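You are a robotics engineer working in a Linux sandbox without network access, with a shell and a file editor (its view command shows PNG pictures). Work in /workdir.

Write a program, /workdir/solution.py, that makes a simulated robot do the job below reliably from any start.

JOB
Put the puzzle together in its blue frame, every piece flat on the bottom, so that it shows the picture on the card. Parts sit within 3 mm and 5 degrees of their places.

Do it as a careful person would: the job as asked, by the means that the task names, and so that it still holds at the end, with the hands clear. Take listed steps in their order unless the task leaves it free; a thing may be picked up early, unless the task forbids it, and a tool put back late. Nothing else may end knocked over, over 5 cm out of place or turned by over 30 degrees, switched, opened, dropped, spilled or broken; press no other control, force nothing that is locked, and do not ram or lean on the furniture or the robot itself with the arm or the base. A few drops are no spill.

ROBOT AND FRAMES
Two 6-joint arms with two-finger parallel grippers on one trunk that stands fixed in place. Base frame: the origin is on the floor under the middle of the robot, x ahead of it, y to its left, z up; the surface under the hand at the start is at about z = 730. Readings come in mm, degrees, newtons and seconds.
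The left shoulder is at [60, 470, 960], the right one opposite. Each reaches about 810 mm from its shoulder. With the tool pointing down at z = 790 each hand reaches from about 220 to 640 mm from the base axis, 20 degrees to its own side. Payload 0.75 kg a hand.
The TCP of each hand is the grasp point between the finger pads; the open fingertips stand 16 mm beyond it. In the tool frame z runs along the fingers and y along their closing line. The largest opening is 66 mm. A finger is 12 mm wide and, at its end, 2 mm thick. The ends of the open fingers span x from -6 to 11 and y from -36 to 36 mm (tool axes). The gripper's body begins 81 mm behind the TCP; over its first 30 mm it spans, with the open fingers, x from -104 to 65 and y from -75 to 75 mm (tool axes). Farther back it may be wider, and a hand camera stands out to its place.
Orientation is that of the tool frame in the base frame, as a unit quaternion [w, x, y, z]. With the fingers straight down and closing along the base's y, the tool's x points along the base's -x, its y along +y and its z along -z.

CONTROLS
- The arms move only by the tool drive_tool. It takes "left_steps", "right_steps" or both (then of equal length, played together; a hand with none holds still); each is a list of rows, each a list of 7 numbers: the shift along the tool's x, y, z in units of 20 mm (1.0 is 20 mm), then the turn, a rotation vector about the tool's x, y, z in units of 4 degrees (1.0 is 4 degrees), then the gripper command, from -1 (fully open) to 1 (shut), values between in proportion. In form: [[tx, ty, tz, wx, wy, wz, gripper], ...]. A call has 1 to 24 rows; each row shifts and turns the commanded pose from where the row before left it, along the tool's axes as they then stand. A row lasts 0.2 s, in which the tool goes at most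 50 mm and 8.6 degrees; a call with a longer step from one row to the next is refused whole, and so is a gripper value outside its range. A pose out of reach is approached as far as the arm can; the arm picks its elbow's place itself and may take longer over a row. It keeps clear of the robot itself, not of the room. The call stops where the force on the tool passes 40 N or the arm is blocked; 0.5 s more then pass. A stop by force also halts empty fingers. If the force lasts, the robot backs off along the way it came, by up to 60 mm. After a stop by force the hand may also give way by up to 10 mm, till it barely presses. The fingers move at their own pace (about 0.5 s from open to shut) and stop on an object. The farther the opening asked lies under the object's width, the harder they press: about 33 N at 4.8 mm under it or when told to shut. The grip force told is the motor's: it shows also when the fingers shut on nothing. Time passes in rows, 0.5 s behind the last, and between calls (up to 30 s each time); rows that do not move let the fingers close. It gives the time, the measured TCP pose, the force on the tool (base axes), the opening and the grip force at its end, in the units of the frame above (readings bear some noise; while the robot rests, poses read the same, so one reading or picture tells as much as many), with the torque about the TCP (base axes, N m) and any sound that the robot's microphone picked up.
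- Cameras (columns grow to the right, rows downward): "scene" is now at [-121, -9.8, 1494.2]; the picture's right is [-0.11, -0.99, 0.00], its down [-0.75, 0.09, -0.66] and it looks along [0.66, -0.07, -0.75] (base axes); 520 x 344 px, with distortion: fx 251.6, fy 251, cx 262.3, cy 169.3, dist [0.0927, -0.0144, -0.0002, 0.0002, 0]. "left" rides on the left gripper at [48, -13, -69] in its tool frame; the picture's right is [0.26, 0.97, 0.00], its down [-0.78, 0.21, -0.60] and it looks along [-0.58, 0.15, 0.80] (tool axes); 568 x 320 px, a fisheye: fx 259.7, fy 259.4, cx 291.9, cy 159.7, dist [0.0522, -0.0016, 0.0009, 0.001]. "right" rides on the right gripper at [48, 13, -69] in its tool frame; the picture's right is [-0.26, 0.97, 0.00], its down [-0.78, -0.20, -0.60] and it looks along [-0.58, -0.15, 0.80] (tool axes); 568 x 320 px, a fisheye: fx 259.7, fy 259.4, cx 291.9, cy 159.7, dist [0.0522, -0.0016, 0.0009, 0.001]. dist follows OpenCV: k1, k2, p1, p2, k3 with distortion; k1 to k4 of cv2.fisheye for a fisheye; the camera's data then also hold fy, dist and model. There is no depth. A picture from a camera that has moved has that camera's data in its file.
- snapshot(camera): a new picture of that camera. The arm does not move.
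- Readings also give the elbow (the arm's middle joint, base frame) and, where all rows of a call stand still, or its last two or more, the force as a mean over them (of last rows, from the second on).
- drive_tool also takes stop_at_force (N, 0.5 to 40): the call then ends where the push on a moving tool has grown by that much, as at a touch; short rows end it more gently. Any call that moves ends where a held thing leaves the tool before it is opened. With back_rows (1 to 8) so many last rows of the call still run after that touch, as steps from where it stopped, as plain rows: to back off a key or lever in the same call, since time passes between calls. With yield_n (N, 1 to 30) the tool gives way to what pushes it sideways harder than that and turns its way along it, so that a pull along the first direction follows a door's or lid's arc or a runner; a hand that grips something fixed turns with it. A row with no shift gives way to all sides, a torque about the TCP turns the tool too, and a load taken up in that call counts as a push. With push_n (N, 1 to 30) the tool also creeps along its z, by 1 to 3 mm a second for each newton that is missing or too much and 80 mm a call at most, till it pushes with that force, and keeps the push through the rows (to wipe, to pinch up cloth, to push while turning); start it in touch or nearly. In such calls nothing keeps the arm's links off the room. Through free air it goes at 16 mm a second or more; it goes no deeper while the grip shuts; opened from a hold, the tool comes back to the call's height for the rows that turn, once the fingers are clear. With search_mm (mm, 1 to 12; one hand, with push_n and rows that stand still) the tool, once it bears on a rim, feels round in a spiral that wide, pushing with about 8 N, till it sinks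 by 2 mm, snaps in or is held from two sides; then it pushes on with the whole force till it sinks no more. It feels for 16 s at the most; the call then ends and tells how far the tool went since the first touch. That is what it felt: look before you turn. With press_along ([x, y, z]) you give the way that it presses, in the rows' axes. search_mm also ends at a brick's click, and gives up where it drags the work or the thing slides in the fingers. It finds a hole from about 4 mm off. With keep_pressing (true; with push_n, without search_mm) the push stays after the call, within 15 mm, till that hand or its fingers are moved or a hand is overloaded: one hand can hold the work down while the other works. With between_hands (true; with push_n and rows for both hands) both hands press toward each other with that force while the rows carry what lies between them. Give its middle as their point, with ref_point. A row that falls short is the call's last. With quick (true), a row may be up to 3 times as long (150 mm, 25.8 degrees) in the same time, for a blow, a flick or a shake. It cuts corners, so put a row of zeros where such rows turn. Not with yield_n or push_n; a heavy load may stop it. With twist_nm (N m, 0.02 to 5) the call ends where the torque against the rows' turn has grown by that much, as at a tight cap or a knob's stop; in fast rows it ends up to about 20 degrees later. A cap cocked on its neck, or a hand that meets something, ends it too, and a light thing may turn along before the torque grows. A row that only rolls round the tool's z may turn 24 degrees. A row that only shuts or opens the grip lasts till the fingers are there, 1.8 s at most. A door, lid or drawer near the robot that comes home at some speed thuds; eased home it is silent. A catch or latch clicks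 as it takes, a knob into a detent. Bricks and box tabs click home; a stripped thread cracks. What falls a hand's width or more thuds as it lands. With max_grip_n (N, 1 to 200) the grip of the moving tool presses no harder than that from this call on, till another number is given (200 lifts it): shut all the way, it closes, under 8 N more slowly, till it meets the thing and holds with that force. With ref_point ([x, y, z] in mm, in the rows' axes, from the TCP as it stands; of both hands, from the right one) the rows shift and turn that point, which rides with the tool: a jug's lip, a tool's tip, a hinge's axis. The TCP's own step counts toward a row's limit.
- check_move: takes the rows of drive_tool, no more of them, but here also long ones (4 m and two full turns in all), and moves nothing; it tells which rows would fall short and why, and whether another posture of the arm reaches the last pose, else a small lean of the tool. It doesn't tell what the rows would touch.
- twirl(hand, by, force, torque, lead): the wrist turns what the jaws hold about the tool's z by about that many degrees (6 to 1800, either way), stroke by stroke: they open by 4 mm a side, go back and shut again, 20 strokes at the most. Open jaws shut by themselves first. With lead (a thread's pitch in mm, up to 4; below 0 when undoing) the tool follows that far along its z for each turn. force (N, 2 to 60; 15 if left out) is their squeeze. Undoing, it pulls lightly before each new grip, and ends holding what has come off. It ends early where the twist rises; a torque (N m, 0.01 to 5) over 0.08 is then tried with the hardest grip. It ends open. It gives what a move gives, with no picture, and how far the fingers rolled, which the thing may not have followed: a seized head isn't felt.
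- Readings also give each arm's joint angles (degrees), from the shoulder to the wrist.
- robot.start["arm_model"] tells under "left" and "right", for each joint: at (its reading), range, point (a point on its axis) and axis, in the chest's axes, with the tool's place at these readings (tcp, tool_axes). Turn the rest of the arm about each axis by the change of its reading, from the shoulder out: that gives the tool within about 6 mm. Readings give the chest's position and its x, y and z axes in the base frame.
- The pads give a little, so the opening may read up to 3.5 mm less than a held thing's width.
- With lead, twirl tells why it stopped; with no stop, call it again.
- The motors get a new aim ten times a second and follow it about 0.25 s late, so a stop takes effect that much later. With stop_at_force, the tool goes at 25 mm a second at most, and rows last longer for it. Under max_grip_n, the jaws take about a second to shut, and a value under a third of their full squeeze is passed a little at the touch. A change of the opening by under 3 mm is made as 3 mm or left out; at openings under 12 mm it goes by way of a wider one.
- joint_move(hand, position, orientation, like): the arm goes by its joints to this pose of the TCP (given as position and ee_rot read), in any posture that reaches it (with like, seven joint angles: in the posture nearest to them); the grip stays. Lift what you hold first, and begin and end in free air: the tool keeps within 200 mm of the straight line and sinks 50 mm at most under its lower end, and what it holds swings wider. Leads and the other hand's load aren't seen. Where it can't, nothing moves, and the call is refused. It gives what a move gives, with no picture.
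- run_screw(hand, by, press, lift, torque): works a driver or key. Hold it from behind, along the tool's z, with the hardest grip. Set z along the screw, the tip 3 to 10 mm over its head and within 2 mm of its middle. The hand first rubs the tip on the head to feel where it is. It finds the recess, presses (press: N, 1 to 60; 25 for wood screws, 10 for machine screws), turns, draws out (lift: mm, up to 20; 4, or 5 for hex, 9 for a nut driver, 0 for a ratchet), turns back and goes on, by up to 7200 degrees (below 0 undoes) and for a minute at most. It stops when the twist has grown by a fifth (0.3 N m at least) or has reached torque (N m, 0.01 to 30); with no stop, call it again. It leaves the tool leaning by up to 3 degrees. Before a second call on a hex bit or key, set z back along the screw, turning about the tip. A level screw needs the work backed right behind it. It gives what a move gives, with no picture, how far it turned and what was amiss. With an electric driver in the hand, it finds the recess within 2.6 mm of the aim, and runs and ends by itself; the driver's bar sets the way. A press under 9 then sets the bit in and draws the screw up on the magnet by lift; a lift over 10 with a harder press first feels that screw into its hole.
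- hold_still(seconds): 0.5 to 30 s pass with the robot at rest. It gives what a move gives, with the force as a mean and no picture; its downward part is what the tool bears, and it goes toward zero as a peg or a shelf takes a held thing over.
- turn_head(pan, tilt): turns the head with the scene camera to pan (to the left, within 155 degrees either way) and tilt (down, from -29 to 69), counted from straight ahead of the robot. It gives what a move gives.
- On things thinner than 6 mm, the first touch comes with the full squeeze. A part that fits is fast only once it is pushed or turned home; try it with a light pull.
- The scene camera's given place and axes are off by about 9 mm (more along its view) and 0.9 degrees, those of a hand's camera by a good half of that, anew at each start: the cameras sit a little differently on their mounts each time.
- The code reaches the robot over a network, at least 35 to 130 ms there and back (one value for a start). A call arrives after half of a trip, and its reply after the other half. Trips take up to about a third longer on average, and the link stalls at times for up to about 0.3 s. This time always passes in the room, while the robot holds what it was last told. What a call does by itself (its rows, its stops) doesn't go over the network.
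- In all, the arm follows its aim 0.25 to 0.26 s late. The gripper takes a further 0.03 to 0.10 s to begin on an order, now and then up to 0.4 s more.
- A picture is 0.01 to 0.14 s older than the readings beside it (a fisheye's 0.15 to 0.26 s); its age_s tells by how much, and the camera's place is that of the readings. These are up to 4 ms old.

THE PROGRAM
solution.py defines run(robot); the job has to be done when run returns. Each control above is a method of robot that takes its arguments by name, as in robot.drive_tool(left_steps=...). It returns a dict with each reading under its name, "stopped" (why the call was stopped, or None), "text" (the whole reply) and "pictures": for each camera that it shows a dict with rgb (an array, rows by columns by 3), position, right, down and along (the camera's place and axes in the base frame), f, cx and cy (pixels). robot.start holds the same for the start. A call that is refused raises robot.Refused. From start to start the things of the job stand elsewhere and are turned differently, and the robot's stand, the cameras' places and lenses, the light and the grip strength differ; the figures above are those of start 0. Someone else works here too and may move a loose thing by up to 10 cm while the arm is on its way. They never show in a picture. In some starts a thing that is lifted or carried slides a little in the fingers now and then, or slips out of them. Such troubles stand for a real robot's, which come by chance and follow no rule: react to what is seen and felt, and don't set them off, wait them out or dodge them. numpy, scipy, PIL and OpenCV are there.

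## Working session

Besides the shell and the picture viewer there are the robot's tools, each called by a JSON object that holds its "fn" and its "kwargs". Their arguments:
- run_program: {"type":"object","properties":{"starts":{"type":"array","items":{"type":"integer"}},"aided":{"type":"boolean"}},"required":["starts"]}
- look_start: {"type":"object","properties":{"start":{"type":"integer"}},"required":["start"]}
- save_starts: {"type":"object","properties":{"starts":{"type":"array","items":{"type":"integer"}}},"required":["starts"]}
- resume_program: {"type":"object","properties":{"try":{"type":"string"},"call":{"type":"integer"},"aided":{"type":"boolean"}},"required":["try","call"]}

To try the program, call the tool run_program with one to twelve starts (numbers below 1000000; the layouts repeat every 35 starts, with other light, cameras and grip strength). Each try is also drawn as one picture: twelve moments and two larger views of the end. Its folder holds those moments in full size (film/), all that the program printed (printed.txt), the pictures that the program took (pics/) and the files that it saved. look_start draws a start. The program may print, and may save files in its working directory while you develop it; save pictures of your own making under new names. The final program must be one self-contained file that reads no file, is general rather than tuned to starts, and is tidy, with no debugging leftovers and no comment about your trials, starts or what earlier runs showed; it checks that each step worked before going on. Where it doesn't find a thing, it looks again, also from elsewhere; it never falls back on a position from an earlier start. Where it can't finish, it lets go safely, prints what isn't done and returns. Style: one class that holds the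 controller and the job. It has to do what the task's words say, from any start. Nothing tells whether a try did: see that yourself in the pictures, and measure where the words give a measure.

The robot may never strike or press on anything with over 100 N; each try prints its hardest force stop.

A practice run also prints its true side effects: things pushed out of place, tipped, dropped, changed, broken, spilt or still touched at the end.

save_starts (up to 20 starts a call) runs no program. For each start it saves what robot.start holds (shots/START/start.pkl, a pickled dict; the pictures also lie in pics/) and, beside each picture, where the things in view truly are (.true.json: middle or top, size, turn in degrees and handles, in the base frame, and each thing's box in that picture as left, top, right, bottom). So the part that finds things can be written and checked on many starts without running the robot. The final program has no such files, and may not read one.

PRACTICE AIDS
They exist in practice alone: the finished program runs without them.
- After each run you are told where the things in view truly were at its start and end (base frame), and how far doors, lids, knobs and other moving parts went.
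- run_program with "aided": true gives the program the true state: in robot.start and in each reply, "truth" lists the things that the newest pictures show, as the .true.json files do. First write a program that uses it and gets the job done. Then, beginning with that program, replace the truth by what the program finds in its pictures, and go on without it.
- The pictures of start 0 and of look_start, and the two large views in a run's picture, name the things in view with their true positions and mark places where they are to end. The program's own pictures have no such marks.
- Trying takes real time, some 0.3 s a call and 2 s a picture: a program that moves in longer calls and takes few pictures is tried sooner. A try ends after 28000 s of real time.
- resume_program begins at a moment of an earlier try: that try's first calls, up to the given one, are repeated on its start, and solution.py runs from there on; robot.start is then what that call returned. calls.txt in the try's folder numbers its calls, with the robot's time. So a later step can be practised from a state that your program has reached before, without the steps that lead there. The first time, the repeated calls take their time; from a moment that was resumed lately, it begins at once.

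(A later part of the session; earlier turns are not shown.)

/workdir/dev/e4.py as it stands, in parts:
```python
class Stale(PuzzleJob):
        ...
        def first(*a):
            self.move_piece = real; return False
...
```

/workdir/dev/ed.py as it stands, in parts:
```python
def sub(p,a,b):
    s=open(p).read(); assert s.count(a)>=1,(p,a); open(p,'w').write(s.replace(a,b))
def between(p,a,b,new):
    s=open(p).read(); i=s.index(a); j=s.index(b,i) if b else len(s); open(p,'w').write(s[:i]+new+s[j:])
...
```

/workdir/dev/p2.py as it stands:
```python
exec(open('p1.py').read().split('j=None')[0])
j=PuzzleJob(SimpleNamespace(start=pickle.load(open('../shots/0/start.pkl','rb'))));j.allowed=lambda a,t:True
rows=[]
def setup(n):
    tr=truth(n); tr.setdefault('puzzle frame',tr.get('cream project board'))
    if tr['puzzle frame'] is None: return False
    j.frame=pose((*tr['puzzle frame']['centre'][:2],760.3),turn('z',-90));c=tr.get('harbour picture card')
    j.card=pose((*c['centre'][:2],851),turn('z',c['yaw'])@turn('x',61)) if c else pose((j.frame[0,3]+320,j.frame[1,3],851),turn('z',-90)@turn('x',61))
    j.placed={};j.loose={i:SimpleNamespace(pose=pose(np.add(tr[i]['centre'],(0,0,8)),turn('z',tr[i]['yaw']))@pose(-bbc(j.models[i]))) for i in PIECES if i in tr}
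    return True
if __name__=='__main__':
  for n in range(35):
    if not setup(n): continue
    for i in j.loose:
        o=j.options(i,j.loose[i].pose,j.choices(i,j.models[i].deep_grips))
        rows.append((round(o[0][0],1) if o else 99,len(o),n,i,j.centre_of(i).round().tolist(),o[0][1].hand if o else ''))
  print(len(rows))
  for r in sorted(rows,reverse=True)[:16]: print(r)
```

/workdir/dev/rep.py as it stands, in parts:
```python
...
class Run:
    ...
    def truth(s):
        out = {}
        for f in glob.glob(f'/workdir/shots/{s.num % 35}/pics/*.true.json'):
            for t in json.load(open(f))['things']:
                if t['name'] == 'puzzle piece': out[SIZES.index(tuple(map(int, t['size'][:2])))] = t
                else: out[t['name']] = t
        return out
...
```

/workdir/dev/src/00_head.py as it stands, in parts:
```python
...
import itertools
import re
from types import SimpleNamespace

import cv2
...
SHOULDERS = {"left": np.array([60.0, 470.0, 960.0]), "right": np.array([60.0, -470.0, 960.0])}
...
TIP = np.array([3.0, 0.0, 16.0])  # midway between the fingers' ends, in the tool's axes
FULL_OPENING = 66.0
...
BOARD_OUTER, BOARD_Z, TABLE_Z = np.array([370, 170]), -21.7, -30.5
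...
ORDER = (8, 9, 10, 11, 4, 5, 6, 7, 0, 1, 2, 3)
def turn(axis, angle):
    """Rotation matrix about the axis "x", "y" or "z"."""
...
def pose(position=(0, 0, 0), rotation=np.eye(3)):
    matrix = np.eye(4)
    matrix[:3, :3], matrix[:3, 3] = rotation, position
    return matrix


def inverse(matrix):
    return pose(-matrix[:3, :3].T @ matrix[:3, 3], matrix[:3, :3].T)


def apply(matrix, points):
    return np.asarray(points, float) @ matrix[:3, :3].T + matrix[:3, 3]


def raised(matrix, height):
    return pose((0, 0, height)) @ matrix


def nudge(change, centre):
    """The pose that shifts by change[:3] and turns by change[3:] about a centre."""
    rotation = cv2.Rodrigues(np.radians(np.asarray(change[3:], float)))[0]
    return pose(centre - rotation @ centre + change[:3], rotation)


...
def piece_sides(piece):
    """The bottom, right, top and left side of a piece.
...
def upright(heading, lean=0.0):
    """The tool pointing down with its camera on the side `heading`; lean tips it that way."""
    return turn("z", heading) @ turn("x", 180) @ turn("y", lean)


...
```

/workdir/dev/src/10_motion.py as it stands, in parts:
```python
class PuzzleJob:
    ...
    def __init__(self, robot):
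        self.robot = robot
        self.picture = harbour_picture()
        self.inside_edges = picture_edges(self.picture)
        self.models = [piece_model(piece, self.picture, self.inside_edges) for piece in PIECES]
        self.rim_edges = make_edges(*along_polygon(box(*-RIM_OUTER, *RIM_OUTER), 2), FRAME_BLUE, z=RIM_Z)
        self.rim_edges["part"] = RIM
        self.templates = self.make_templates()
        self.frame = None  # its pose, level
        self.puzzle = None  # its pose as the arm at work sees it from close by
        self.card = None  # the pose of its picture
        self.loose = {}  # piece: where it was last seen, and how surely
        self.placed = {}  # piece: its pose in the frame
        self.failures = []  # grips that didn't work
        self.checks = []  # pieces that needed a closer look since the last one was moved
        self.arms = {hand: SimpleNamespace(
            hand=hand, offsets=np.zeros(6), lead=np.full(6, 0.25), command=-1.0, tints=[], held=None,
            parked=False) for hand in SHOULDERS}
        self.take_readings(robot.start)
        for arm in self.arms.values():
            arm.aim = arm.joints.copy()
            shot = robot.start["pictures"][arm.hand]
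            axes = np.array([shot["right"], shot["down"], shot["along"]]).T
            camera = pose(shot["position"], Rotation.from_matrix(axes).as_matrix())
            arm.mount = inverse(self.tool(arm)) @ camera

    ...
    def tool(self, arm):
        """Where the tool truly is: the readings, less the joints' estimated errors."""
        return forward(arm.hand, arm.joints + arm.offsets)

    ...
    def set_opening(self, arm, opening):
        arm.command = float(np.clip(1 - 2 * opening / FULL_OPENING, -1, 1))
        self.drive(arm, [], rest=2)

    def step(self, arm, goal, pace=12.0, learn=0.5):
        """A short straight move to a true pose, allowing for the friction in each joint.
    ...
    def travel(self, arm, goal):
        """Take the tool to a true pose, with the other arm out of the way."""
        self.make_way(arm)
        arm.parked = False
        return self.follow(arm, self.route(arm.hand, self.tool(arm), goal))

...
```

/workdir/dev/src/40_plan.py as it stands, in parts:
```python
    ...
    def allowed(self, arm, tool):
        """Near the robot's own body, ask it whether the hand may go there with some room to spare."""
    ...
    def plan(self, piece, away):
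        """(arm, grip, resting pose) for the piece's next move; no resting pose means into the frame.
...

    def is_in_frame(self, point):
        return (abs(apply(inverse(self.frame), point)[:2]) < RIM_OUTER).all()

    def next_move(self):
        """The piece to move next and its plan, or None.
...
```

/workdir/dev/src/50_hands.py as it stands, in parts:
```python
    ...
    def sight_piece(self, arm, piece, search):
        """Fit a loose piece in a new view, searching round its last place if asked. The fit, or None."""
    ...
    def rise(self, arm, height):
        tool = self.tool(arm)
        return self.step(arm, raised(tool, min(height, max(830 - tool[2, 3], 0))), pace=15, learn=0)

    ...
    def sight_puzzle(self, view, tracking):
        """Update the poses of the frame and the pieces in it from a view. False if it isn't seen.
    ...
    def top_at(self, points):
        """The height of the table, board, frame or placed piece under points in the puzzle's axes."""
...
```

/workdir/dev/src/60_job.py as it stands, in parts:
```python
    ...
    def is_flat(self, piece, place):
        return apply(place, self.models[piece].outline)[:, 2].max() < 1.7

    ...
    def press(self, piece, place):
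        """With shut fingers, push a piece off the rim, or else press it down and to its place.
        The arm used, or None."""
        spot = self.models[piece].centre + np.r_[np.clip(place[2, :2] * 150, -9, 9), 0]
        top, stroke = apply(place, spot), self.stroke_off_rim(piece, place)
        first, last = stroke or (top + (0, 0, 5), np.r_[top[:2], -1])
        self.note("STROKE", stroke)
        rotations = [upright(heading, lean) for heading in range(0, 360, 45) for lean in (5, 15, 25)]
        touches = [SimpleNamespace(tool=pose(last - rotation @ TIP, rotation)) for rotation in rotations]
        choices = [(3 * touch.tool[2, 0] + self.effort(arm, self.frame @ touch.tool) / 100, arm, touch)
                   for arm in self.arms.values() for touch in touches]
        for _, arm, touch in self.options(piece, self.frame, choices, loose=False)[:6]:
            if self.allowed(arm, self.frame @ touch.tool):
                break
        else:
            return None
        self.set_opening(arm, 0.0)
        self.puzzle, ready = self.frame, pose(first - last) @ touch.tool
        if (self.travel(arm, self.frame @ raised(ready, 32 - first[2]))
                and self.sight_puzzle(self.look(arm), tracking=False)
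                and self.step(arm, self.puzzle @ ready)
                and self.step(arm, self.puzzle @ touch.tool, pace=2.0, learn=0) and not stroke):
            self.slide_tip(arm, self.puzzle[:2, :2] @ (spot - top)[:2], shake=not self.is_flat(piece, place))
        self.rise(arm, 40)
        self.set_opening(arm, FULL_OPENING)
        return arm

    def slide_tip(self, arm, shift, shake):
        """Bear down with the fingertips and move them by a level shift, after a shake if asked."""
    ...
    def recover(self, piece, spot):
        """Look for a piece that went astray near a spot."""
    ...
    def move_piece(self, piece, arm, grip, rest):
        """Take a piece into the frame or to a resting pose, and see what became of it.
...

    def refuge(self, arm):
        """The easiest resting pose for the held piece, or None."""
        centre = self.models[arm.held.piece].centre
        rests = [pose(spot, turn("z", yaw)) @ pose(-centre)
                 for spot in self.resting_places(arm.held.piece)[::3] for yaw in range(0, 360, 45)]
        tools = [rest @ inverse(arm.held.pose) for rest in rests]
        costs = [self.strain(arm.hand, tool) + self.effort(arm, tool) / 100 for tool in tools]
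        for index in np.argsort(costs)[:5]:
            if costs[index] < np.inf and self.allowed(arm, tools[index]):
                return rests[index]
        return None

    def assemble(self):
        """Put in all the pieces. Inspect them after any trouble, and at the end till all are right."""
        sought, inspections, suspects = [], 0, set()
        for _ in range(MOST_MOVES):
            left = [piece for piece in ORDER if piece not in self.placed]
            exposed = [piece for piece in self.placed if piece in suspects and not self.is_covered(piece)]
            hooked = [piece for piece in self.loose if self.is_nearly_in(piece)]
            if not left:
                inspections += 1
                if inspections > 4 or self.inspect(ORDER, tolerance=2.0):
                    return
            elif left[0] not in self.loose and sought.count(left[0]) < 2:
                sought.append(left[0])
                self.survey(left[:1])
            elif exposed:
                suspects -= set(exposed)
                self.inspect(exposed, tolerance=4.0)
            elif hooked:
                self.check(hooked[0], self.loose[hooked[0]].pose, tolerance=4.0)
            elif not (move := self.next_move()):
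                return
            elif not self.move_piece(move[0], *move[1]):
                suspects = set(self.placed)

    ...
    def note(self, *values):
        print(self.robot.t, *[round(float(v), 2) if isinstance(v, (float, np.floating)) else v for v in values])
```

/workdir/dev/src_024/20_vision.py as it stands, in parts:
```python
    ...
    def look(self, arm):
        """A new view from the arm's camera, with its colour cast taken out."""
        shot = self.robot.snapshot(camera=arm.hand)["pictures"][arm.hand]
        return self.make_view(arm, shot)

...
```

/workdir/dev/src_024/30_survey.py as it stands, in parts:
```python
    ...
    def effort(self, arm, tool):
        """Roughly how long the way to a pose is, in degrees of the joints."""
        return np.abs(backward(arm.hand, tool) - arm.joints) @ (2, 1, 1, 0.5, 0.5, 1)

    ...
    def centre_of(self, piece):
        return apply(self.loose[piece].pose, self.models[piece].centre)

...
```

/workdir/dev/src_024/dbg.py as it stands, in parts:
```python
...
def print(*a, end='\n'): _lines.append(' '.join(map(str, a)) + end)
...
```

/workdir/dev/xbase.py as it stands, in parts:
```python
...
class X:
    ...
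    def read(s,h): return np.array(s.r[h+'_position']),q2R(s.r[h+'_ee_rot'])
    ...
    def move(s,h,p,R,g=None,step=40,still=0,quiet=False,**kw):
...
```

View /workdir/runs/028_start21/film.png

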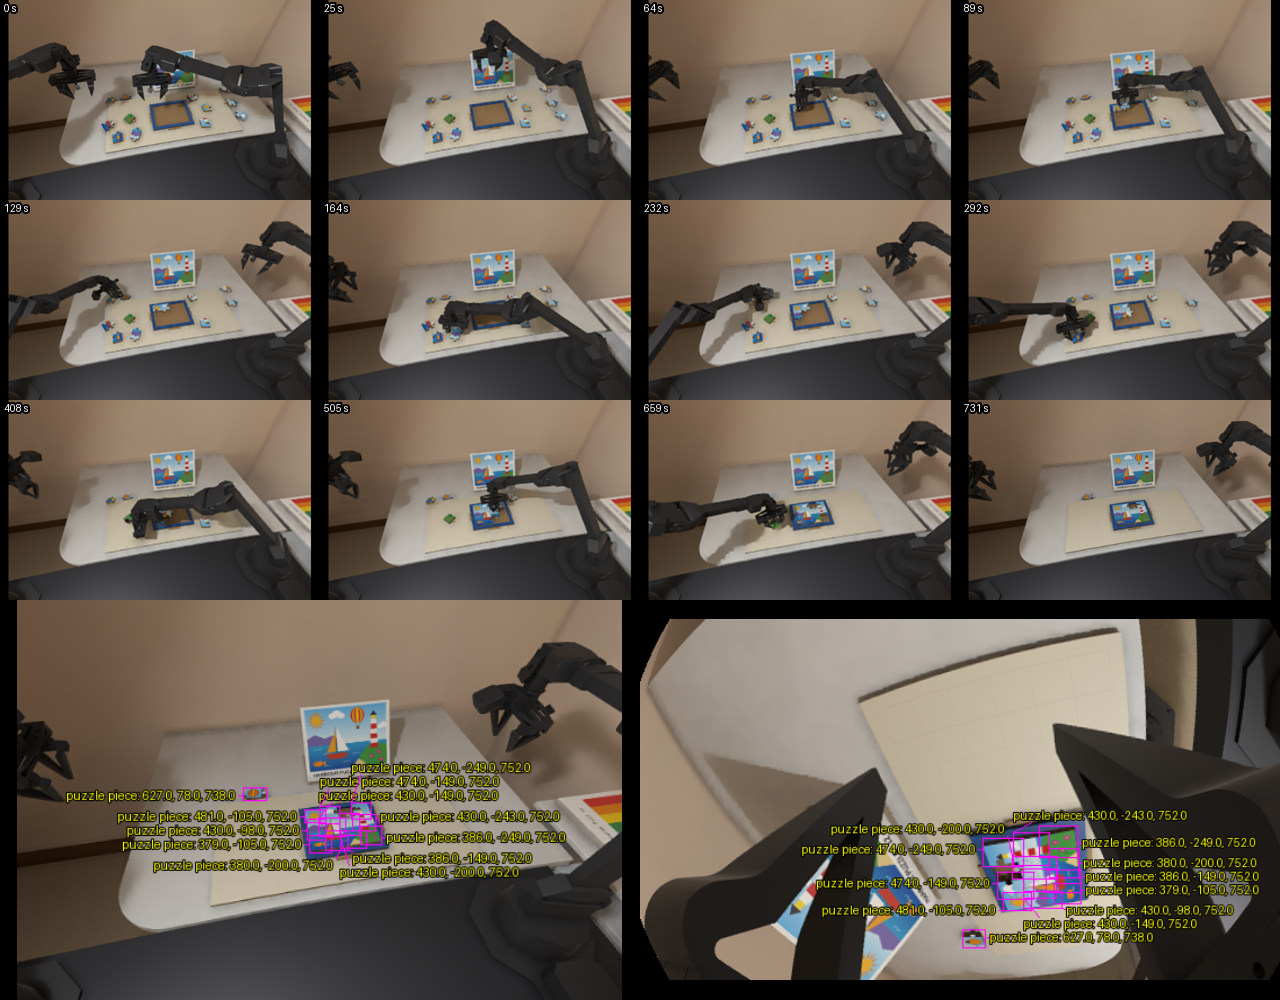

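```bash
cd /workdir/dev; python sm.py 028_start21 -v; grep -n -A28 '== piece 10' ../runs/028_start21/notes.txt | grep -v snap | head -90; for r in ../runs/*_start21 ../runs/*_start56 ../runs/*_start91; do echo $r; grep '== piece 10' $r/notes.txt 2>/dev/null; done
```

```text
##### 028_start21 35.5 frame [ 434.34 -173.2 761.1 ] card True  n 12 weak {} | placed 11 cpu 27 sim 730.6 calls 608
   8r:2/4/0 9r:3/6/1 10l*:10/0/0 10l*:10/0/0 4r:6/6/1 10l*:4/0/0 10l*:0/0/0 10l*:10/0/0 5r:4/5/1 0l*:2/0/0 0r:3/7/1 1l*:2/0/0 1r:3/7/1 11r:3/4/0 6r:5/5/1 7r:2/6/2 2l*:4/0/0 2r:3/9/1 3l*:3/0/0 3r:5/6/5 20
     99.7 10l* 123.0 GIVE UP 10 
     126.0 10l* 142.7 GIVE UP 10 
     189.9 10l* 207.9 held [ 2.44 0.46 0.86 3.69 -1.2 -0.28] 0.14; 207.9 GIVE UP 10 
     210.5 10l* 213.2 ELSEWHERE [-8.26 -1.83 0.72 -0.3 -0.13 -6.65] 
     213.2 10l* 238.2 GIVE UP 10 
     394.6 1r 431.8 JAM 0 [0. 1. 0.] 
     465.5 6r 498.2 SEAT 6 [ 0.83 0.62 2.33 -0.49 3.6 0.9 ] 0.92 4.03; 498.2 PRESS 6; 498.2 STROKE None; 524.2 DOUBTED [] 
90:99.7 == piece 10 left [-1. -0.] 33.0 True [632.9   88.98 750.65]
93-110.7 pick 15.0 [-2.26 -2.25 19.47 -0.25  0.7  -0.02]
95-112.3 pick 0.0 [-0.92 -2.11  6.83 -0.61  0.76  0.25]
97-113.6 pick 15.0 [-0.34 -1.87 12.91  0.07 -0.33 -0.  ]
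99-114.9 pick 0.0 [-2.59 -3.01  6.96 -0.5   0.4   0.09]
101-116.2 pick 15.0 [-0.08 -0.53 12.08  0.15 -0.16  0.14]
103-117.6 pick 0.0 [-1.38 -1.73  6.76 -0.3   0.77  0.26]
105-118.9 pick 15.0 [ 0.98  1.31  9.96  0.31 -0.49 -0.41]
107-120.3 pick 0.0 [-0.92 -1.58  6.82 -0.35  0.49  0.24]
109-121.6 pick 15.0 [ 1.08  2.2   8.73 -0.01 -0.48 -0.11]
111-123.0 pick 0.0 [-1.18 -2.17  6.92 -0.52  0.69  0.16]
112-123.0 GIVE UP 10
113:126.0 == piece 10 left [-1. -0.] 33.0 True [632.93  94.43 748.17]
116-130.6 pick 15.0 [ 2.7   2.63 10.56  0.55 -0.7  -0.32]
118-132.0 pick 0.0 [-0.93 -2.61  6.88 -0.48  0.37 -0.23]
120-133.3 pick 15.0 [-0.02  1.04 10.72  0.13 -0.11  0.06]
122-134.7 pick 0.0 [-1.41 -1.5   6.65 -0.07  0.11  0.14]
124-136.0 pick 15.0 [ 1.84  1.66  9.85  0.44 -0.37  0.04]
126-137.3 pick 0.0 [-1.38 -3.1   6.92 -0.51  0.26  0.23]
128-138.7 pick 15.0 [ 0.64  0.38  9.72  0.31 -0.08 -0.01]
130-140.0 pick 0.0 [-1.69 -2.01  6.81 -0.27  0.66  0.41]
132-141.3 pick 15.0 [ 1.42  3.15  7.54  0.15 -0.03 -0.17]
134-142.7 pick 0.0 [-0.57 -2.02  6.86 -0.38  0.09 -0.13]
135-142.7 GIVE UP 10
136-149.4 == piece 4 right [0. 1.] 0.0 False [332.62  42.22 756.26]
139-157.4 pick 15.0 [ 2.22 -2.37 16.46 -0.36 -0.31 -0.08]
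141-159.0 pick 0.0 [-0.49 -1.51 -1.67  0.    0.44  0.08]
--
189:189.9 == piece 10 left [-1. -0.] 36.0 True [633.45  94.09 748.23]
192-201.0 pick 15.0 [-2.01 -3.41 20.38 -0.74  0.37  0.13]
194-202.2 pick 15.0 [-0.19  0.26 15.04 -0.1   0.28 -0.07]
196-203.5 pick 0.0 [-0.44 -0.83  1.96 -0.08  0.19  0.09]
198-204.6 pick 0.0 [-0.33 -1.35  1.82  0.15  0.27  0.47]
199-206.5 shut 47.1 48.2
201-207.9 held [ 2.44  0.46  0.86  3.69 -1.2  -0.28] 0.14
202-207.9 GIVE UP 10
203:210.5 == piece 10 left [-1. -0.] 36.0 True [633.15  94.34 748.35]
205-213.2 ELSEWHERE [-8.26 -1.83  0.72 -0.3  -0.13 -6.65]
206:213.2 == piece 10 left [-0. -1.] 38.0 True [636.65  86.62 748.95]
209-227.4 pick 15.0 [-1.97 -2.27 18.39  0.13  0.35 -0.26]
211-228.9 pick 0.0 [ 0.67 -1.13  2.6  -0.41  0.26  1.9 ]
213-230.1 pick 0.0 [ 0.58 -1.82  1.99  0.    0.51  1.31]
215-231.3 pick 0.0 [ 0.7  -1.96  2.3  -0.3  -0.04  0.85]
217-232.4 pick 0.0 [ 0.53 -1.82  2.38 -0.28 -0.05  0.94]
219-233.6 pick 0.0 [ 0.64 -1.83  2.22 -0.   -0.04  0.96]
221-234.8 pick 0.0 [ 0.66 -1.82  2.03 -0.09  0.32  1.05]
223-235.9 pick 0.0 [ 0.69 -1.95  2.15  0.34 -0.16  0.65]
225-237.1 pick 0.0 [ 0.72 -1.88  2.18 -0.17 -0.02  0.75]
227-238.2 pick 0.0 [ 1.04 -1.91  2.16 -0.43  0.4   0.51]
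228-238.2 GIVE UP 10
229-241.2 == piece 5 right [-1. -0.] 10.0 False [ 584.16 -598.46  753.37]
232-250.8 pick 15.0 [ 2.95  1.72 14.92  0.29 -0.04 -0.06]
234-252.1 pick 0.0 [ 0.91  1.05 -1.48  0.32  0.21 -0.01]
../runs/021_start21
124.8 == piece 10 left [-1. -0.] 33.0 True [630.75  87.95 752.33]
150.7 == piece 10 left [-1. -0.] 33.0 True [632.39  93.66 747.98]
169.5 == piece 10 left [-1. -0.] 33.0 True [632.44  93.81 747.81]
236.7 == piece 10 left [-1. -0.] 36.0 True [632.51  93.66 748.01]
261.6 == piece 10 left [-1. -0.] 36.0 True [632.43  93.81 748.33]
279.8 == piece 10 left [-1. -0.] 38.0 True [632.44  93.8  748.17]
299.8 == piece 10 left [-1. -0.] 36.0 True [632.46  94.02 747.81]
318.3 == piece 10 left [-1. -0.] 38.0 True [632.39  93.65 748.24]
337.8 == piece 10 left [-1. -0.] 36.0 True [632.43  93.84 748.2 ]
356.5 == piece 10 left [-1. -0.] 38.0 True [632.39  93.79 748.23]
375.9 == piece 10 left [-1. -0.] 36.0 True [632.88  93.82 748.29]
394.9 == piece 10 left [-1. -0.] 38.0 True [632.54  93.69 748.22]
414.8 == piece 10 left [-1. -0.] 36.0 True [633.08  93.69 747.96]
432.8 == piece 10 left [-1. -0.] 38.0 True [632.31  93.51 748.32]
452.8 == piece 10 left [-1. -0.] 36.0 True [632.86  93.7  747.96]
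470.8 == piece 10 left [-1. -0.] 38.0 True [632.47  93.72 748.17]
490.5 == piece 10 left [-1. -0.] 36.0 True [632.79  93.61 748.29]
508.7 == piece 10 left [-1. -0.] 38.0 True [632.27  93.73 748.25]
528.4 == piece 10 left [-1. -0.] 33.0 True [632.5   93.83 747.99]
548.1 == piece 10 left [-1. -0.] 33.0 True [632.43  93.8  747.9 ]
567.9 == piece 10 left [-1. -0.] 32.0 True [632.31  93.9  748.17]
587.7 == piece 10 left [-1. -0.] 32.0 True [632.1   93.72 748.02]
607.2 == piece 10 left [-1. -0.] 32.0 True [632.53  93.67 748.09]
627.0 == piece 10 left [-1. -0.] 33.0 True [632.51  93.63 748.12]
647.2 == piece 10 left [-1. -0.] 33.0 True [632.28  93.91 747.94]
666.8 == piece 10 left [-1. -0.] 37.0 True [632.27  93.87 748.06]
686.5 == piece 10 left [-1. -0.] 31.0 True [632.69  93.91 748.33]
705.1 == piece 10 left [-1. -0.] 37.0 True [632.48  93.56 748.29]
724.8 == piece 10 left [-1. -0.] 37.0 True [632.73  93.61 748.42]
744.5 == piece 10 left [-1. -0.] 37.0 True [633.21  93.58 748.33]
764.3 == piece 10 left [-1. -0.] 37.0 True [632.7   93.6  748.42]
784.1 == piece 10 left [-1. -0.] 37.0 True [632.65  93.81 748.34]
803.6 == piece 10 left [-1. -0.] 31.0 True [632.55  93.81 748.3 ]
822.2 == piece 10 left [-1. -0.] 37.0 True [632.31  93.65 747.99]
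842.3 == piece 10 left [-1. -0.] 37.0 True [632.63  93.76 748.13]
862.0 == piece 10 left [-1. -0.] 33.0 True [632.83  93.73 748.21]
881.7 == piece 10 left [-1. -0.] 36.0 True [632.93  93.2  748.07]
899.8 == piece 10 left [-1. -0.] 37.0 True [632.48  93.73 748.25]
919.2 == piece 10 left [-1. -0.] 31.0 True [632.36  93.74 748.3 ]
938.5 == piece 10 left [-0. -1.] 38.0 True [632.29  93.33 748.17]
965.6 == piece 10 left [-0. -1.] 33.0 True [628.54  94.   747.66]
../runs/028_start21
99.7 == piece 10 left [-1. -0.] 33.0 True [632.9   88.98 750.65]
126.0 == piece 10 left [-1. -0.] 33.0 True [632.93  94.43 748.17]
189.9 == piece 10 left [-1. -0.] 36.0 True [633.45  94.09 748.23]
210.5 == piece 10 left [-1. -0.] 36.0 True [633.15  94.34 748.35]
213.2 == piece 10 left [-0. -1.] 38.0 True [636.65  86.62 748.95]
../runs/022_start56
117.1 == piece 10 left [-1. -0.] 33.0 True [630.3   94.84 751.53]
183.2 == piece 10 left [-1. -0.] 36.0 True [631.95  95.62 747.47]
213.3 == piece 10 right [-1. -0.] 0.0 False [315.02  19.62 757.8 ]
../runs/023_start91
174.1 == piece 10 left [-1. -0.] 31.0 True [634.29  90.15 752.55]
205.0 == piece 10 right [-1. -0.] 0.0 False [318.62  18.43 755.84]
```

```bash
cd /workdir/dev; cat p1.py | head -30; python p2.py; cat src/dbg.py; cat e4.py; cat ed.py; cat fin.py
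```

```text
exec(open('rep.py').read())
def truth(n):
    out={}
    for f in glob.glob(f'/workdir/shots/{n}/pics/*.true.json'):
        for t in json.load(open(f))['things']:
            if t['name']=='puzzle piece': out[SIZES.index(tuple(map(int,t['size'][:2])))]=t
            else: out[t['name']]=t
    return out
j=None;tot=0
for n in range(35):
    tr=truth(n)
    tr.setdefault('puzzle frame',tr.get('cream project board'))
    if tr['puzzle frame'] is None: print(n,'no frame');continue
    if j is None: j=PuzzleJob(SimpleNamespace(start=pickle.load(open('../shots/0/start.pkl','rb'))));j.allowed=lambda a,t:True
    j.frame=pose((*tr['puzzle frame']['centre'][:2],758),turn('z',-90));c=tr.get('harbour picture card')
    j.card=pose((*c['centre'][:2],851),turn('z',c['yaw'])@turn('x',61)) if c else pose((j.frame[0,3]+320,j.frame[1,3],851),turn('z',-90)@turn('x',61))
    j.placed={};j.loose={i:SimpleNamespace(pose=pose(np.add(tr[i]['centre'],(0,0,8)),turn('z',tr[i]['yaw']))@pose(-bbc(j.models[i]))) for i in PIECES if i in tr}
    out=[];t=time.time()
    for i in PIECES:
        if i not in j.loose: j.placed[i]=np.eye(4);out.append(f'({i}?)')
    for k in range(30):
        if not j.loose: break
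        p=j.next_move()
        if p is None: out.append(f'FAIL{[(i,j.centre_of(i)[:2].round().tolist()) for i in j.loose]}');break
        i,(arm,g,rest)=p;out.append(f'{i}'+arm.hand[0]+str(int(round(np.degrees(np.arccos(-g.tool[2,2])))))+('k' if abs(g.facing[(sum(divmod(i,4)))%2])<.5 else '')+('>' if rest is not None else ''))
        if rest is None: del j.loose[i];j.placed[i]=np.eye(4)
        else: j.loose[i].pose=rest;tot+=1
    print(n,j.frame[:2,3].astype(int),' '.join(out),f'{time.time()-t:.0f}s')
print(tot)
396
(np.float64(8.5), 4, 21, 10, [630.0, 90.0, 746.0], 'left')
(np.float64(7.5), 21, 5, 3, [534.0, 78.0, 755.0], 'left')
(np.float64(7.5), 19, 34, 3, [606.0, 82.0, 752.0], 'left')
(np.float64(6.1), 8, 15, 1, [561.0, -17.0, 755.0], 'left')
(np.float64(6.0), 16, 16, 1, [575.0, 43.0, 755.0], 'left')
(np.float64(5.8), 19, 29, 7, [579.0, -143.0, 755.0], 'right')
(np.float64(5.5), 8, 12, 4, [574.0, 5.0, 755.0], 'left')
(np.float64(5.4), 15, 8, 1, [541.0, -12.0, 755.0], 'left')
(np.float64(5.3), 19, 29, 3, [619.0, 160.0, 751.0], 'left')
(np.float64(5.2), 11, 7, 1, [617.0, 182.0, 751.0], 'left')
(np.float64(5.1), 17, 19, 7, [536.0, -93.0, 755.0], 'right')
(np.float64(5.1), 12, 26, 1, [550.0, -113.0, 755.0], 'right')
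(np.float64(5.0), 27, 16, 10, [588.0, 193.0, 755.0], 'left')
(np.float64(5.0), 10, 10, 10, [559.0, 12.0, 753.0], 'left')
(np.float64(4.5), 22, 3, 2, [618.0, 187.0, 746.0], 'left')
(np.float64(4.5), 15, 31, 1, [540.0, -9.0, 755.0], 'right')


import pickle, time, builtins
np.set_printoptions(precision=2, suppress=True, linewidth=200)
_lines = []
def print(*a, end='\n'): _lines.append(' '.join(map(str, a)) + end)
class Spy:
    def __init__(s, robot): s.r = robot; s.log = []; s.start = robot.start; s.Refused = robot.Refused; s.job = None; s.tag = ''; s.t = 0
    def __getattr__(s, name):
        def call(**kw):
            rep = getattr(s.r, name)(**kw); s.t = rep.get('time_s', s.t)
            e = dict(name=name, kw=kw, tag=s.tag, t=s.t, rep={k: v for k, v in rep.items() if k != 'pictures'})
            if name == 'snapshot':
                shot = dict(rep['pictures'][kw['camera']]); shot['rgb'] = None; e['shot'] = shot; e['n'] = sum(x['name'] == 'snapshot' for x in s.log)
                j = s.job
                e['state'] = pickle.loads(pickle.dumps(dict(arms=j.arms, frame=j.frame, puzzle=j.puzzle, card=j.card, loose=j.loose, placed=j.placed)))
                print('   snap', e['n'], 'call', len(s.log) + 1)
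            if name == 'check_move' and 'short' in rep['text']: print('CHECK', rep['text'][:200].replace('\n', '|'))
            if name == 'drive_tool' and (rep['stopped'] or 'short' in rep['text']): print('STOP', s.tag, rep['stopped'], rep['text'][:300].replace('\n', '|'))
            s.log.append(e); return rep
        return call
def spied(robot, cls, method):
    spy = Spy(robot); job = spy.job = cls(spy); t = time.process_time()
    try: getattr(job, method)()
    finally:
        open('notes.txt', 'w').write(''.join(_lines))
        pickle.dump(dict(log=spy.log, start=robot.start), open('log.pkl', 'wb')); builtins.print('placed', len(job.placed), 'cpu', round(time.process_time() - t), 'sim', spy.t, 'calls', len(spy.log))
class Stale(PuzzleJob):
    def assemble(self):
        self.note("LOOSE", {p: change_of(inverse(self.frame) @ k.pose, self.models[p].centre) for p, k in self.loose.items() if p in (8, 9)})
        self.loose.pop(8, None); self.placed[8] = np.eye(4)
        self.loose[9] = SimpleNamespace(pose=self.frame @ nudge((0, 2.3, 5, 8, 0, 0), self.models[9].centre), quality=1.2, doubt=0)
        real = self.move_piece
        def first(*a):
            self.move_piece = real; return False
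        self.move_piece = first; self.checks = [9, 9]
        nm = self.next_move
        def once():
            self.next_move = nm; self.checks = []; return 9, (None, None, None)
        self.next_move = once
        super().assemble()
    def next_move(self):
        return None if len(self.placed) >= 3 else super().next_move()
    def survey(self, wanted): super().survey([p for p in wanted if p in (8, 9, 10)] if len(wanted) < 12 else [10])
def run(robot):
    if 'left' not in (robot.start.get('pictures') or {}) or 'right' not in robot.start['pictures']:
        robot.start['pictures'] = {h: robot.snapshot(camera=h)['pictures'][h] for h in ('left', 'right')}
    spied(robot, Stale, 'run')
def sub(p,a,b):
    s=open(p).read(); assert s.count(a)>=1,(p,a); open(p,'w').write(s.replace(a,b))
def between(p,a,b,new):
    s=open(p).read(); i=s.index(a); j=s.index(b,i) if b else len(s); open(p,'w').write(s[:i]+new+s[j:])
H,M,V,S,P,D,J=['/workdir/dev/src/'+f for f in ('00_head.py','10_motion.py','20_vision.py','30_survey.py','40_plan.py','50_hands.py','60_job.py')]
import glob,re,ast
src=''.join(open(f).read() for f in sorted(glob.glob('/workdir/dev/src/[0-8]*.py')))
src=src[:src.index('\n    def note(self')]
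src=''.join(l for l in src.splitlines(True) if not l.lstrip().startswith('self.note('))
src+='\n\ndef run(robot):\n    PuzzleJob(robot).run()\n'
tree=ast.parse(src); open('/workdir/dev/final.py','w').write(src)
for i,l in enumerate(src.split('\n'),1):
    if len(l)>110: print(i,len(l),l.strip()[:60])
names=set(re.findall(r'\b[A-Z][A-Z_]{2,}\b',src))|{n.name for n in ast.walk(tree) if isinstance(n,ast.FunctionDef)}
print('unused',[n for n in names if len(re.findall(r'\b'+n+r'\b',src))<2]); print(len(src.split('\n')),'lines',sum(len(l)>100 for l in src.split('\n')),'over 100')
```

```bash
cd /workdir/dev; cp -r src src_028; cat > /tmp/e.py <<'EOF'
from ed import *
sub(P, '''    def is_in_frame(self, point):''', '''    def plan_touch(self, piece, place, point):
        """(arm, tool pose) that sets the fingertips on a point, both in the axes of a pose.
        (None, None) if neither arm can."""
        rotations = [upright(heading, lean) for heading in range(0, 360, 15) for lean in (5, 15, 25, 33, 40)]
        touches = [SimpleNamespace(tool=pose(point - rotation @ TIP, rotation)) for rotation in rotations]
        choices = [(3 * touch.tool[2, 0] + self.effort(arm, place @ touch.tool) / 100, arm, touch)
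                   for arm in self.arms.values() for touch in touches]
        for _, arm, touch in self.options(piece, place, choices, loose=False)[:24:3]:
            if self.allowed(arm, place @ touch.tool):
                return arm, touch.tool
        return None, None

    def is_clear_way(self, piece, shift):
        """Whether a loose piece slides by a shift onto even ground, meeting no step and no other
        piece, and without straying from the board."""
        track = np.linspace(0, 1, 11)[:, None] * shift
        outlines = apply(self.loose[piece].pose, self.models[piece].outline) + track[:, None]
        middles = self.centre_of(piece) + track
        local = apply(inverse(self.frame), middles)
        uneven = (self.top_at(apply(inverse(self.frame), outlines)) != self.top_at(local)[0]).sum(1)
        astray = np.maximum(np.abs(local[:, :2]) - BOARD_OUTER, 0)
        gaps = [np.linalg.norm(middles - self.centre_of(other), axis=1)
                for other in self.loose if other != piece]
        return (uneven[-1] == 0 and uneven.max() == uneven[0] and (astray[-1] - astray[0]).max() < 25
                and all(gap.min() >= min(gap[0], 72) for gap in gaps))

    def plan_slide(self, piece):
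        """For a piece that is hard to grip where it lies, a level shift that helps, else None."""
        def hardship(shift):
            options = self.options(piece, pose(shift) @ self.loose[piece].pose, choices)
            return (options[0][0] if options else 20) + np.linalg.norm(shift) / 80

        choices, still = self.choices(piece, self.models[piece].deep_grips), np.zeros(3)
        bar = 8 - 2 * self.mishaps(piece)
        if self.slides.count(piece) > 3 or self.is_in_frame(self.centre_of(piece)) or hardship(still) < bar:
            return None
        shifts = [turn("z", angle)[:, 0] * length for length in (30, 65, 110) for angle in range(0, 360, 10)]
        shift = min((each for each in shifts if self.is_clear_way(piece, each)), key=hardship, default=still)
        self.note("HARD", piece, hardship(still), hardship(shift), shift)
        return shift if hardship(shift) < hardship(still) - 2 else None

    def mishaps(self, piece):
        return sum(failure[0] == piece for failure in self.failures)

    def is_in_frame(self, point):''')
between(P, '    def next_move(self):', None, '''    def next_move(self):
        """The next move, as a function to call, or None.

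        Pieces go in from the far left corner on, so that each meets two neighbours at most. One that
        keeps failing has to wait, and others that lie loose in the frame are first taken out.
        """
        def delay(piece):
            awaited = sum(joint[2] not in self.placed for _, _, joint in piece_sides(piece)[2:] if joint)
            return awaited + self.mishaps(piece) // 4

        queue = sorted((piece for piece in ORDER if piece in self.loose), key=delay)
        strays = [piece for piece in queue if self.is_in_frame(self.centre_of(piece)) and self.mishaps(piece) < 8]
        strays = [] if strays == queue[:1] else sorted(strays, key=lambda piece: -self.centre_of(piece)[2])
        for index, piece in enumerate(strays + queue):
            if (shift := self.plan_slide(piece)) is not None:
                return partial(self.slide_piece, piece, shift)
            if plan := self.plan(piece, away=index < len(strays)):
                return partial(self.move_piece, piece, *plan)
        return None
''')
sub(H, 'import re\n', 'import re\nfrom functools import partial\n')
sub(H, '''        self.checks = []  #''', '''        self.slides = []  # pieces that had to be slid before they could be gripped
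        self.checks = []  #''')
between(J, '        rotations = [upright(heading, lean) for heading in range(0, 360, 45) for lean in (5, 15, 25)]', '        self.rise(arm, 40)', '''        arm, touch = self.plan_touch(piece, self.frame, last)
        if not arm:
            return None
        self.set_opening(arm, 0.0)
        self.puzzle, ready = self.frame, pose(first - last) @ touch
        if (self.travel(arm, self.frame @ raised(ready, 32 - first[2]))
                and self.sight_puzzle(self.look(arm), tracking=False)
                and self.step(arm, self.puzzle @ ready)
                and self.step(arm, self.puzzle @ touch, pace=2.0, learn=0) and not stroke):
            self.slide_tip(arm, self.puzzle[:2, :2] @ (spot - top)[:2], shake=not self.is_flat(piece, place))
''')
sub(J, '''    def refuge(self, arm):''', '''    def slide_piece(self, piece, shift):
        """Slide a loose piece by a level shift, bearing on its middle with shut fingers, and see
        where it got to. Always True, for the pieces in the frame aren't touched."""
        self.slides.append(piece)
        origin = self.centre_of(piece)
        arm, touch = self.plan_touch(piece, self.loose[piece].pose, self.models[piece].centre)
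        self.note("== slide", piece, arm and arm.hand, origin, shift, arm and np.degrees(np.arccos(-touch[2, 2])).round())
        if not arm:
            return True
        if (self.travel(arm, raised(self.loose[piece].pose @ touch, 50))
                and self.sight_piece(arm, piece, search=True)
                and np.linalg.norm(self.centre_of(piece) - origin) < 15):
            start = self.loose[piece].pose @ touch
            self.set_opening(arm, 0.0)
            self.step(arm, raised(start, 10))
            for part in np.linspace(0, 1, 12):
                if not self.step(arm, pose(part * shift) @ raised(start, -6), learn=0):
                    break
                self.note("  slid", apply(self.tool(arm), TIP) - apply(start, TIP))
            self.rise(arm, 45)
            self.set_opening(arm, FULL_OPENING)
        self.recover(piece, origin + shift / 2)
        return True

    def refuge(self, arm):''')
sub(J, 'elif not self.move_piece(move[0], *move[1]):', 'elif not move():')
EOF
python < /tmp/e.py; cat rep.py | head -20
cat > p3.py <<'EOF'
exec(open('p2.py').read().split("if __name__")[0])
j.robot.t=0
for n in range(35):
    if not setup(n): continue
    for i in j.loose:
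        t=time.time(); s=j.plan_slide(i)
        if s is not None or time.time()-t>1: print(n,i,j.centre_of(i).round(),s,round(time.time()-t,1), j.plan_touch(i,j.loose[i].pose,j.models[i].centre)[1] is not None)
setup(21); p=j.loose[10].pose
for d in [(3,4),(-3,-12),(10,-20),(25,-20),(30,-40),(50,0),(60,60),(70,100)]:
    j.loose[10].pose=pose((*d,0))@p; s=j.plan_slide(10); a,t=j.plan_touch(10,j.loose[10].pose,j.models[10].centre)
    print(j.centre_of(10).round(),np.linalg.norm((j.centre_of(10)-SHOULDERS['left'])[:2]).round(),s,a and (a.hand,np.degrees(np.arccos(-t[2,2])).round()))
EOF
python p3.py
```

```text
import glob, pickle, time, json, sys
for f in sorted(glob.glob('/workdir/dev/src/[0-8]*.py')): SRC = globals().get('SRC', '') + open(f).read()
exec(SRC)
np.set_printoptions(precision=2, suppress=True, linewidth=200)
SIZES=[(60,47),(53,61),(74,47),(50,61),(46,79),(80,52),(47,79),(64,52),(60,48),(53,62),(74,48),(50,62)]
class Run:
    def __init__(s, name):
        s.dir = glob.glob(f'/workdir/runs/{name}*')[0]; d = pickle.load(open(s.dir + '/log.pkl', 'rb')); s.log = d['log']
        d['start'] = d['start'] if (d['start'].get('pictures') or {}).get('left') else pickle.load(open(glob.glob(f"/workdir/runs/019_start{s.dir.split('start')[-1]}")[0] + '/log.pkl', 'rb'))['start']
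        s.job = PuzzleJob(SimpleNamespace(start=d['start'])); s.snaps = [e for e in s.log if e['name'] == 'snapshot']
        s.files = sorted((f for f in glob.glob(s.dir + '/pics/*.png') if not f.split('/')[-1].startswith('000')), key=lambda f: int(f.split('/')[-1].split('_')[0]))
        s.num = int(s.dir.split('start')[-1])
    def state(s, n):
        for k, v in pickle.loads(pickle.dumps(s.snaps[n]['state'])).items(): setattr(s.job, k, v)
    def view(s, n, final=False):
        e = s.snaps[n]; s.state(n); h = e['kw']['camera']
        if final:
            st = s.snaps[-1]['state']; s.job.frame = st['frame']; s.job.arms[h].offsets = st['arms'][h].offsets; s.job.arms[h].mount = st['arms'][h].mount
        shot = dict(e['shot']); shot['rgb'] = cv2.imread(s.files[n])[:, :, ::-1]
        return s.job.make_view(s.job.arms[h], shot)Traceback (most recent call last):
  File "<stdin>", line 68, in <module>
  File "/workdir/dev/ed.py", line 2, in sub
    s=open(p).read(); assert s.count(a)>=1,(p,a); open(p,'w').write(s.replace(a,b))
                             ^^^^^^^^^^^^^
AssertionError: ('/workdir/dev/src/00_head.py', '        self.checks = []  #')
Traceback (most recent call last):
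  File "/workdir/dev/p3.py", line 6, in <module>
    t=time.time(); s=j.plan_slide(i)
                     ~~~~~~~~~~~~^^^
  File "<string>", line 1267, in plan_slide
AttributeError: 'PuzzleJob' object has no attribute 'slides'
```

```bash
cd /workdir/dev; cp src_028/* src/; sed -i "s/^sub(H, '''        self.checks/sub(M, '''        self.checks/" /tmp/e.py; python < /tmp/e.py; python p3.py
```

```text
0 HARD 10 8.49 8.74 [10.26 28.19  0.  ]
0 HARD 10 9.01 8.8 [10.26 28.19  0.  ]
[633.  94. 746.] 685.0 None ('left', np.float64(33.0))
0 HARD 10 17.51 8.61 [ 5.21 29.54  0.  ]
[627.  78. 746.] 689.0 [ 5.21 29.54  0.  ] ('left', np.float64(33.0))
0 HARD 10 20.0 8.87 [-5.21 29.54  0.  ]
[640.  70. 746.] 705.0 [-5.21 29.54  0.  ] None
0 HARD 10 20.0 9.62 [-15.    25.98   0.  ]
[655.  70. 746.] 717.0 [-15.    25.98   0.  ] None
0 HARD 10 20.0 9.21 [-22.23  61.08   0.  ]
[660.  50. 746.] 732.0 [-22.23  61.08   0.  ] None
0 HARD 10 20.0 12.51 [  0. 110.   0.]
[680.  90. 746.] 727.0 [  0. 110.   0.] None
0 HARD 10 20.0 9.85 [-49.79 -41.78   0.  ]
[690. 150. 746.] 707.0 [-49.79 -41.78   0.  ] None
0 HARD 10 20.0 9.48 [-25.98  15.     0.  ]
[700. 190. 746.] 699.0 [-25.98  15.     0.  ] ('left', np.float64(40.0))
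```

```bash
cd /workdir/dev; cat > p3.py <<'EOF'
exec(open('p2.py').read().split("if __name__")[0])
j.robot.t=0
setup(21); print({i:j.centre_of(i).round().tolist() for i in j.loose}, truth(21)[10], j.frame[:3,3], j.card[:3,3])
p=j.loose[10].pose; j.loose={10:j.loose[10]}
for d in [(3,4),(-3,-12),(10,-20),(25,-20)]:
  for yaw in (0,-8,15,45):
    j.loose[10].pose=pose((*d,0))@p@nudge((0,0,0,0,0,yaw),j.models[10].centre); t0=time.time(); s=j.plan_slide(10); a,t=j.plan_touch(10,j.loose[10].pose,j.models[10].centre)
    print('   ',yaw,j.centre_of(10).round(),np.linalg.norm((j.centre_of(10)-SHOULDERS['left'])[:2]).round(),s,a and (a.hand,np.degrees(np.arccos(-t[2,2])).round()),round(time.time()-t0,1))
for y in (0,30,65,110,150):
  for x in (0,10,20):
    o=j.options(10,pose((x,y,0))@p,j.choices(10,j.models[10].deep_grips)); g=o[0][2] if o else None
    print(x,y,len(o),o and (round(o[0][0],1),round(g.cost,1),g.facing,np.degrees(np.arccos(-g.tool[2,2])).round(),g.slack))
EOF
python p3.py
```

```text
{0: [325.0, 135.0, 755.0], 1: [411.0, 191.0, 755.0], 2: [603.0, 182.0, 754.0], 3: [439.0, 69.0, 755.0], 4: [328.0, 40.0, 755.0], 5: [579.0, -603.0, 746.0], 6: [448.0, -573.0, 751.0], 7: [534.0, -344.0, 755.0], 8: [434.0, -405.0, 755.0], 9: [350.0, -586.0, 746.0], 10: [630.0, 90.0, 746.0], 11: [329.0, -353.0, 755.0]} {'name': 'puzzle piece', 'centre': [630.0, 90.0, 738.0], 'size': [74.0, 48.0, 16.0], 'yaw': 102.0, 'tilt': 0, 'foot_top_z': [730.0, 746.0], 'box': [156, 126, 178, 153]} [ 430.  -175.   760.3] [ 750. -175.  851.]
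0 HARD 10 9.01 4.68 [  0. 110.   0.]
    0 [633.  94. 746.] 685.0 [  0. 110.   0.] ('left', np.float64(40.0)) 0.3
0 HARD 10 14.13 6.78 [  0. 110.   0.]
    -8 [633.  94. 746.] 685.0 [  0. 110.   0.] ('left', np.float64(40.0)) 0.3
    15 [633.  94. 746.] 685.0 None ('left', np.float64(40.0)) 0.0
    45 [633.  94. 746.] 685.0 None ('left', np.float64(40.0)) 0.0
0 HARD 10 9.08 4.66 [  0. 110.   0.]
    0 [627.  78. 746.] 689.0 [  0. 110.   0.] ('left', np.float64(40.0)) 0.3
0 HARD 10 20.33 6.09 [  0. 110.   0.]
    -8 [627.  78. 746.] 689.0 [  0. 110.   0.] ('left', np.float64(40.0)) 0.3
    15 [627.  78. 746.] 689.0 None ('left', np.float64(40.0)) 0.0
    45 [627.  78. 746.] 689.0 None ('left', np.float64(40.0)) 0.0
0 HARD 10 20.0 6.63 [  0. 110.   0.]
    0 [640.  70. 746.] 705.0 [  0. 110.   0.] ('left', np.float64(40.0)) 0.3
0 HARD 10 20.0 7.52 [  0. 110.   0.]
    -8 [640.  70. 746.] 705.0 [  0. 110.   0.] ('left', np.float64(40.0)) 0.4
0 HARD 10 8.59 4.54 [  0. 110.   0.]
    15 [640.  70. 746.] 705.0 [  0. 110.   0.] ('left', np.float64(40.0)) 0.3
0 HARD 10 8.74 5.19 [  0. 110.   0.]
    45 [640.  70. 746.] 705.0 [  0. 110.   0.] ('left', np.float64(40.0)) 0.3
0 HARD 10 20.0 5.97 [-19.1  108.33   0.  ]
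    0 [655.  70. 746.] 717.0 [-19.1  108.33   0.  ] None 0.5
0 HARD 10 20.0 7.4 [-19.1  108.33   0.  ]
    -8 [655.  70. 746.] 717.0 [-19.1  108.33   0.  ] ('left', np.float64(40.0)) 0.5
0 HARD 10 20.0 4.39 [-19.1  108.33   0.  ]
    15 [655.  70. 746.] 717.0 [-19.1  108.33   0.  ] None 0.5
0 HARD 10 9.6 5.59 [  0. 110.   0.]
    45 [655.  70. 746.] 717.0 [  0. 110.   0.] None 0.4
0 0 5 (np.float64(8.5), np.float64(6.7), array([-1., -0.]), np.float64(31.0), 4.0)
10 0 1 (np.float64(12.2), np.float64(10.7), array([-1., -0.]), np.float64(33.0), 1.0)
20 0 0 []
0 30 12 (np.float64(6.3), np.float64(4.5), array([-1., -0.]), np.float64(36.0), 4.5)
10 30 6 (np.float64(8.3), np.float64(6.7), array([-1., -0.]), np.float64(31.0), 4.0)
20 30 2 (np.float64(9.2), np.float64(7.5), array([-1., -0.]), np.float64(36.0), 4.0)
0 65 18 (np.float64(4.7), np.float64(2.9), array([-1., -0.]), np.float64(25.0), 4.5)
10 65 14 (np.float64(6.2), np.float64(4.5), array([-1., -0.]), np.float64(36.0), 4.5)
20 65 10 (np.float64(7.9), np.float64(6.2), array([-1., -0.]), np.float64(36.0), 4.0)
0 110 26 (np.float64(3.2), np.float64(1.6), array([-1., -0.]), np.float64(25.0), 4.5)
10 110 23 (np.float64(4.2), np.float64(2.4), array([-1., -0.]), np.float64(31.0), 4.5)
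20 110 16 (np.float64(5.5), np.float64(3.7), array([-1., -0.]), np.float64(31.0), 4.5)
0 150 35 (np.float64(2.5), np.float64(1.0), array([-1., -0.]), np.float64(18.0), 4.5)
10 150 28 (np.float64(3.2), np.float64(1.6), array([-1., -0.]), np.float64(25.0), 4.5)
20 150 24 (np.float64(4.2), np.float64(2.4), array([-1., -0.]), np.float64(31.0), 4.5)
```

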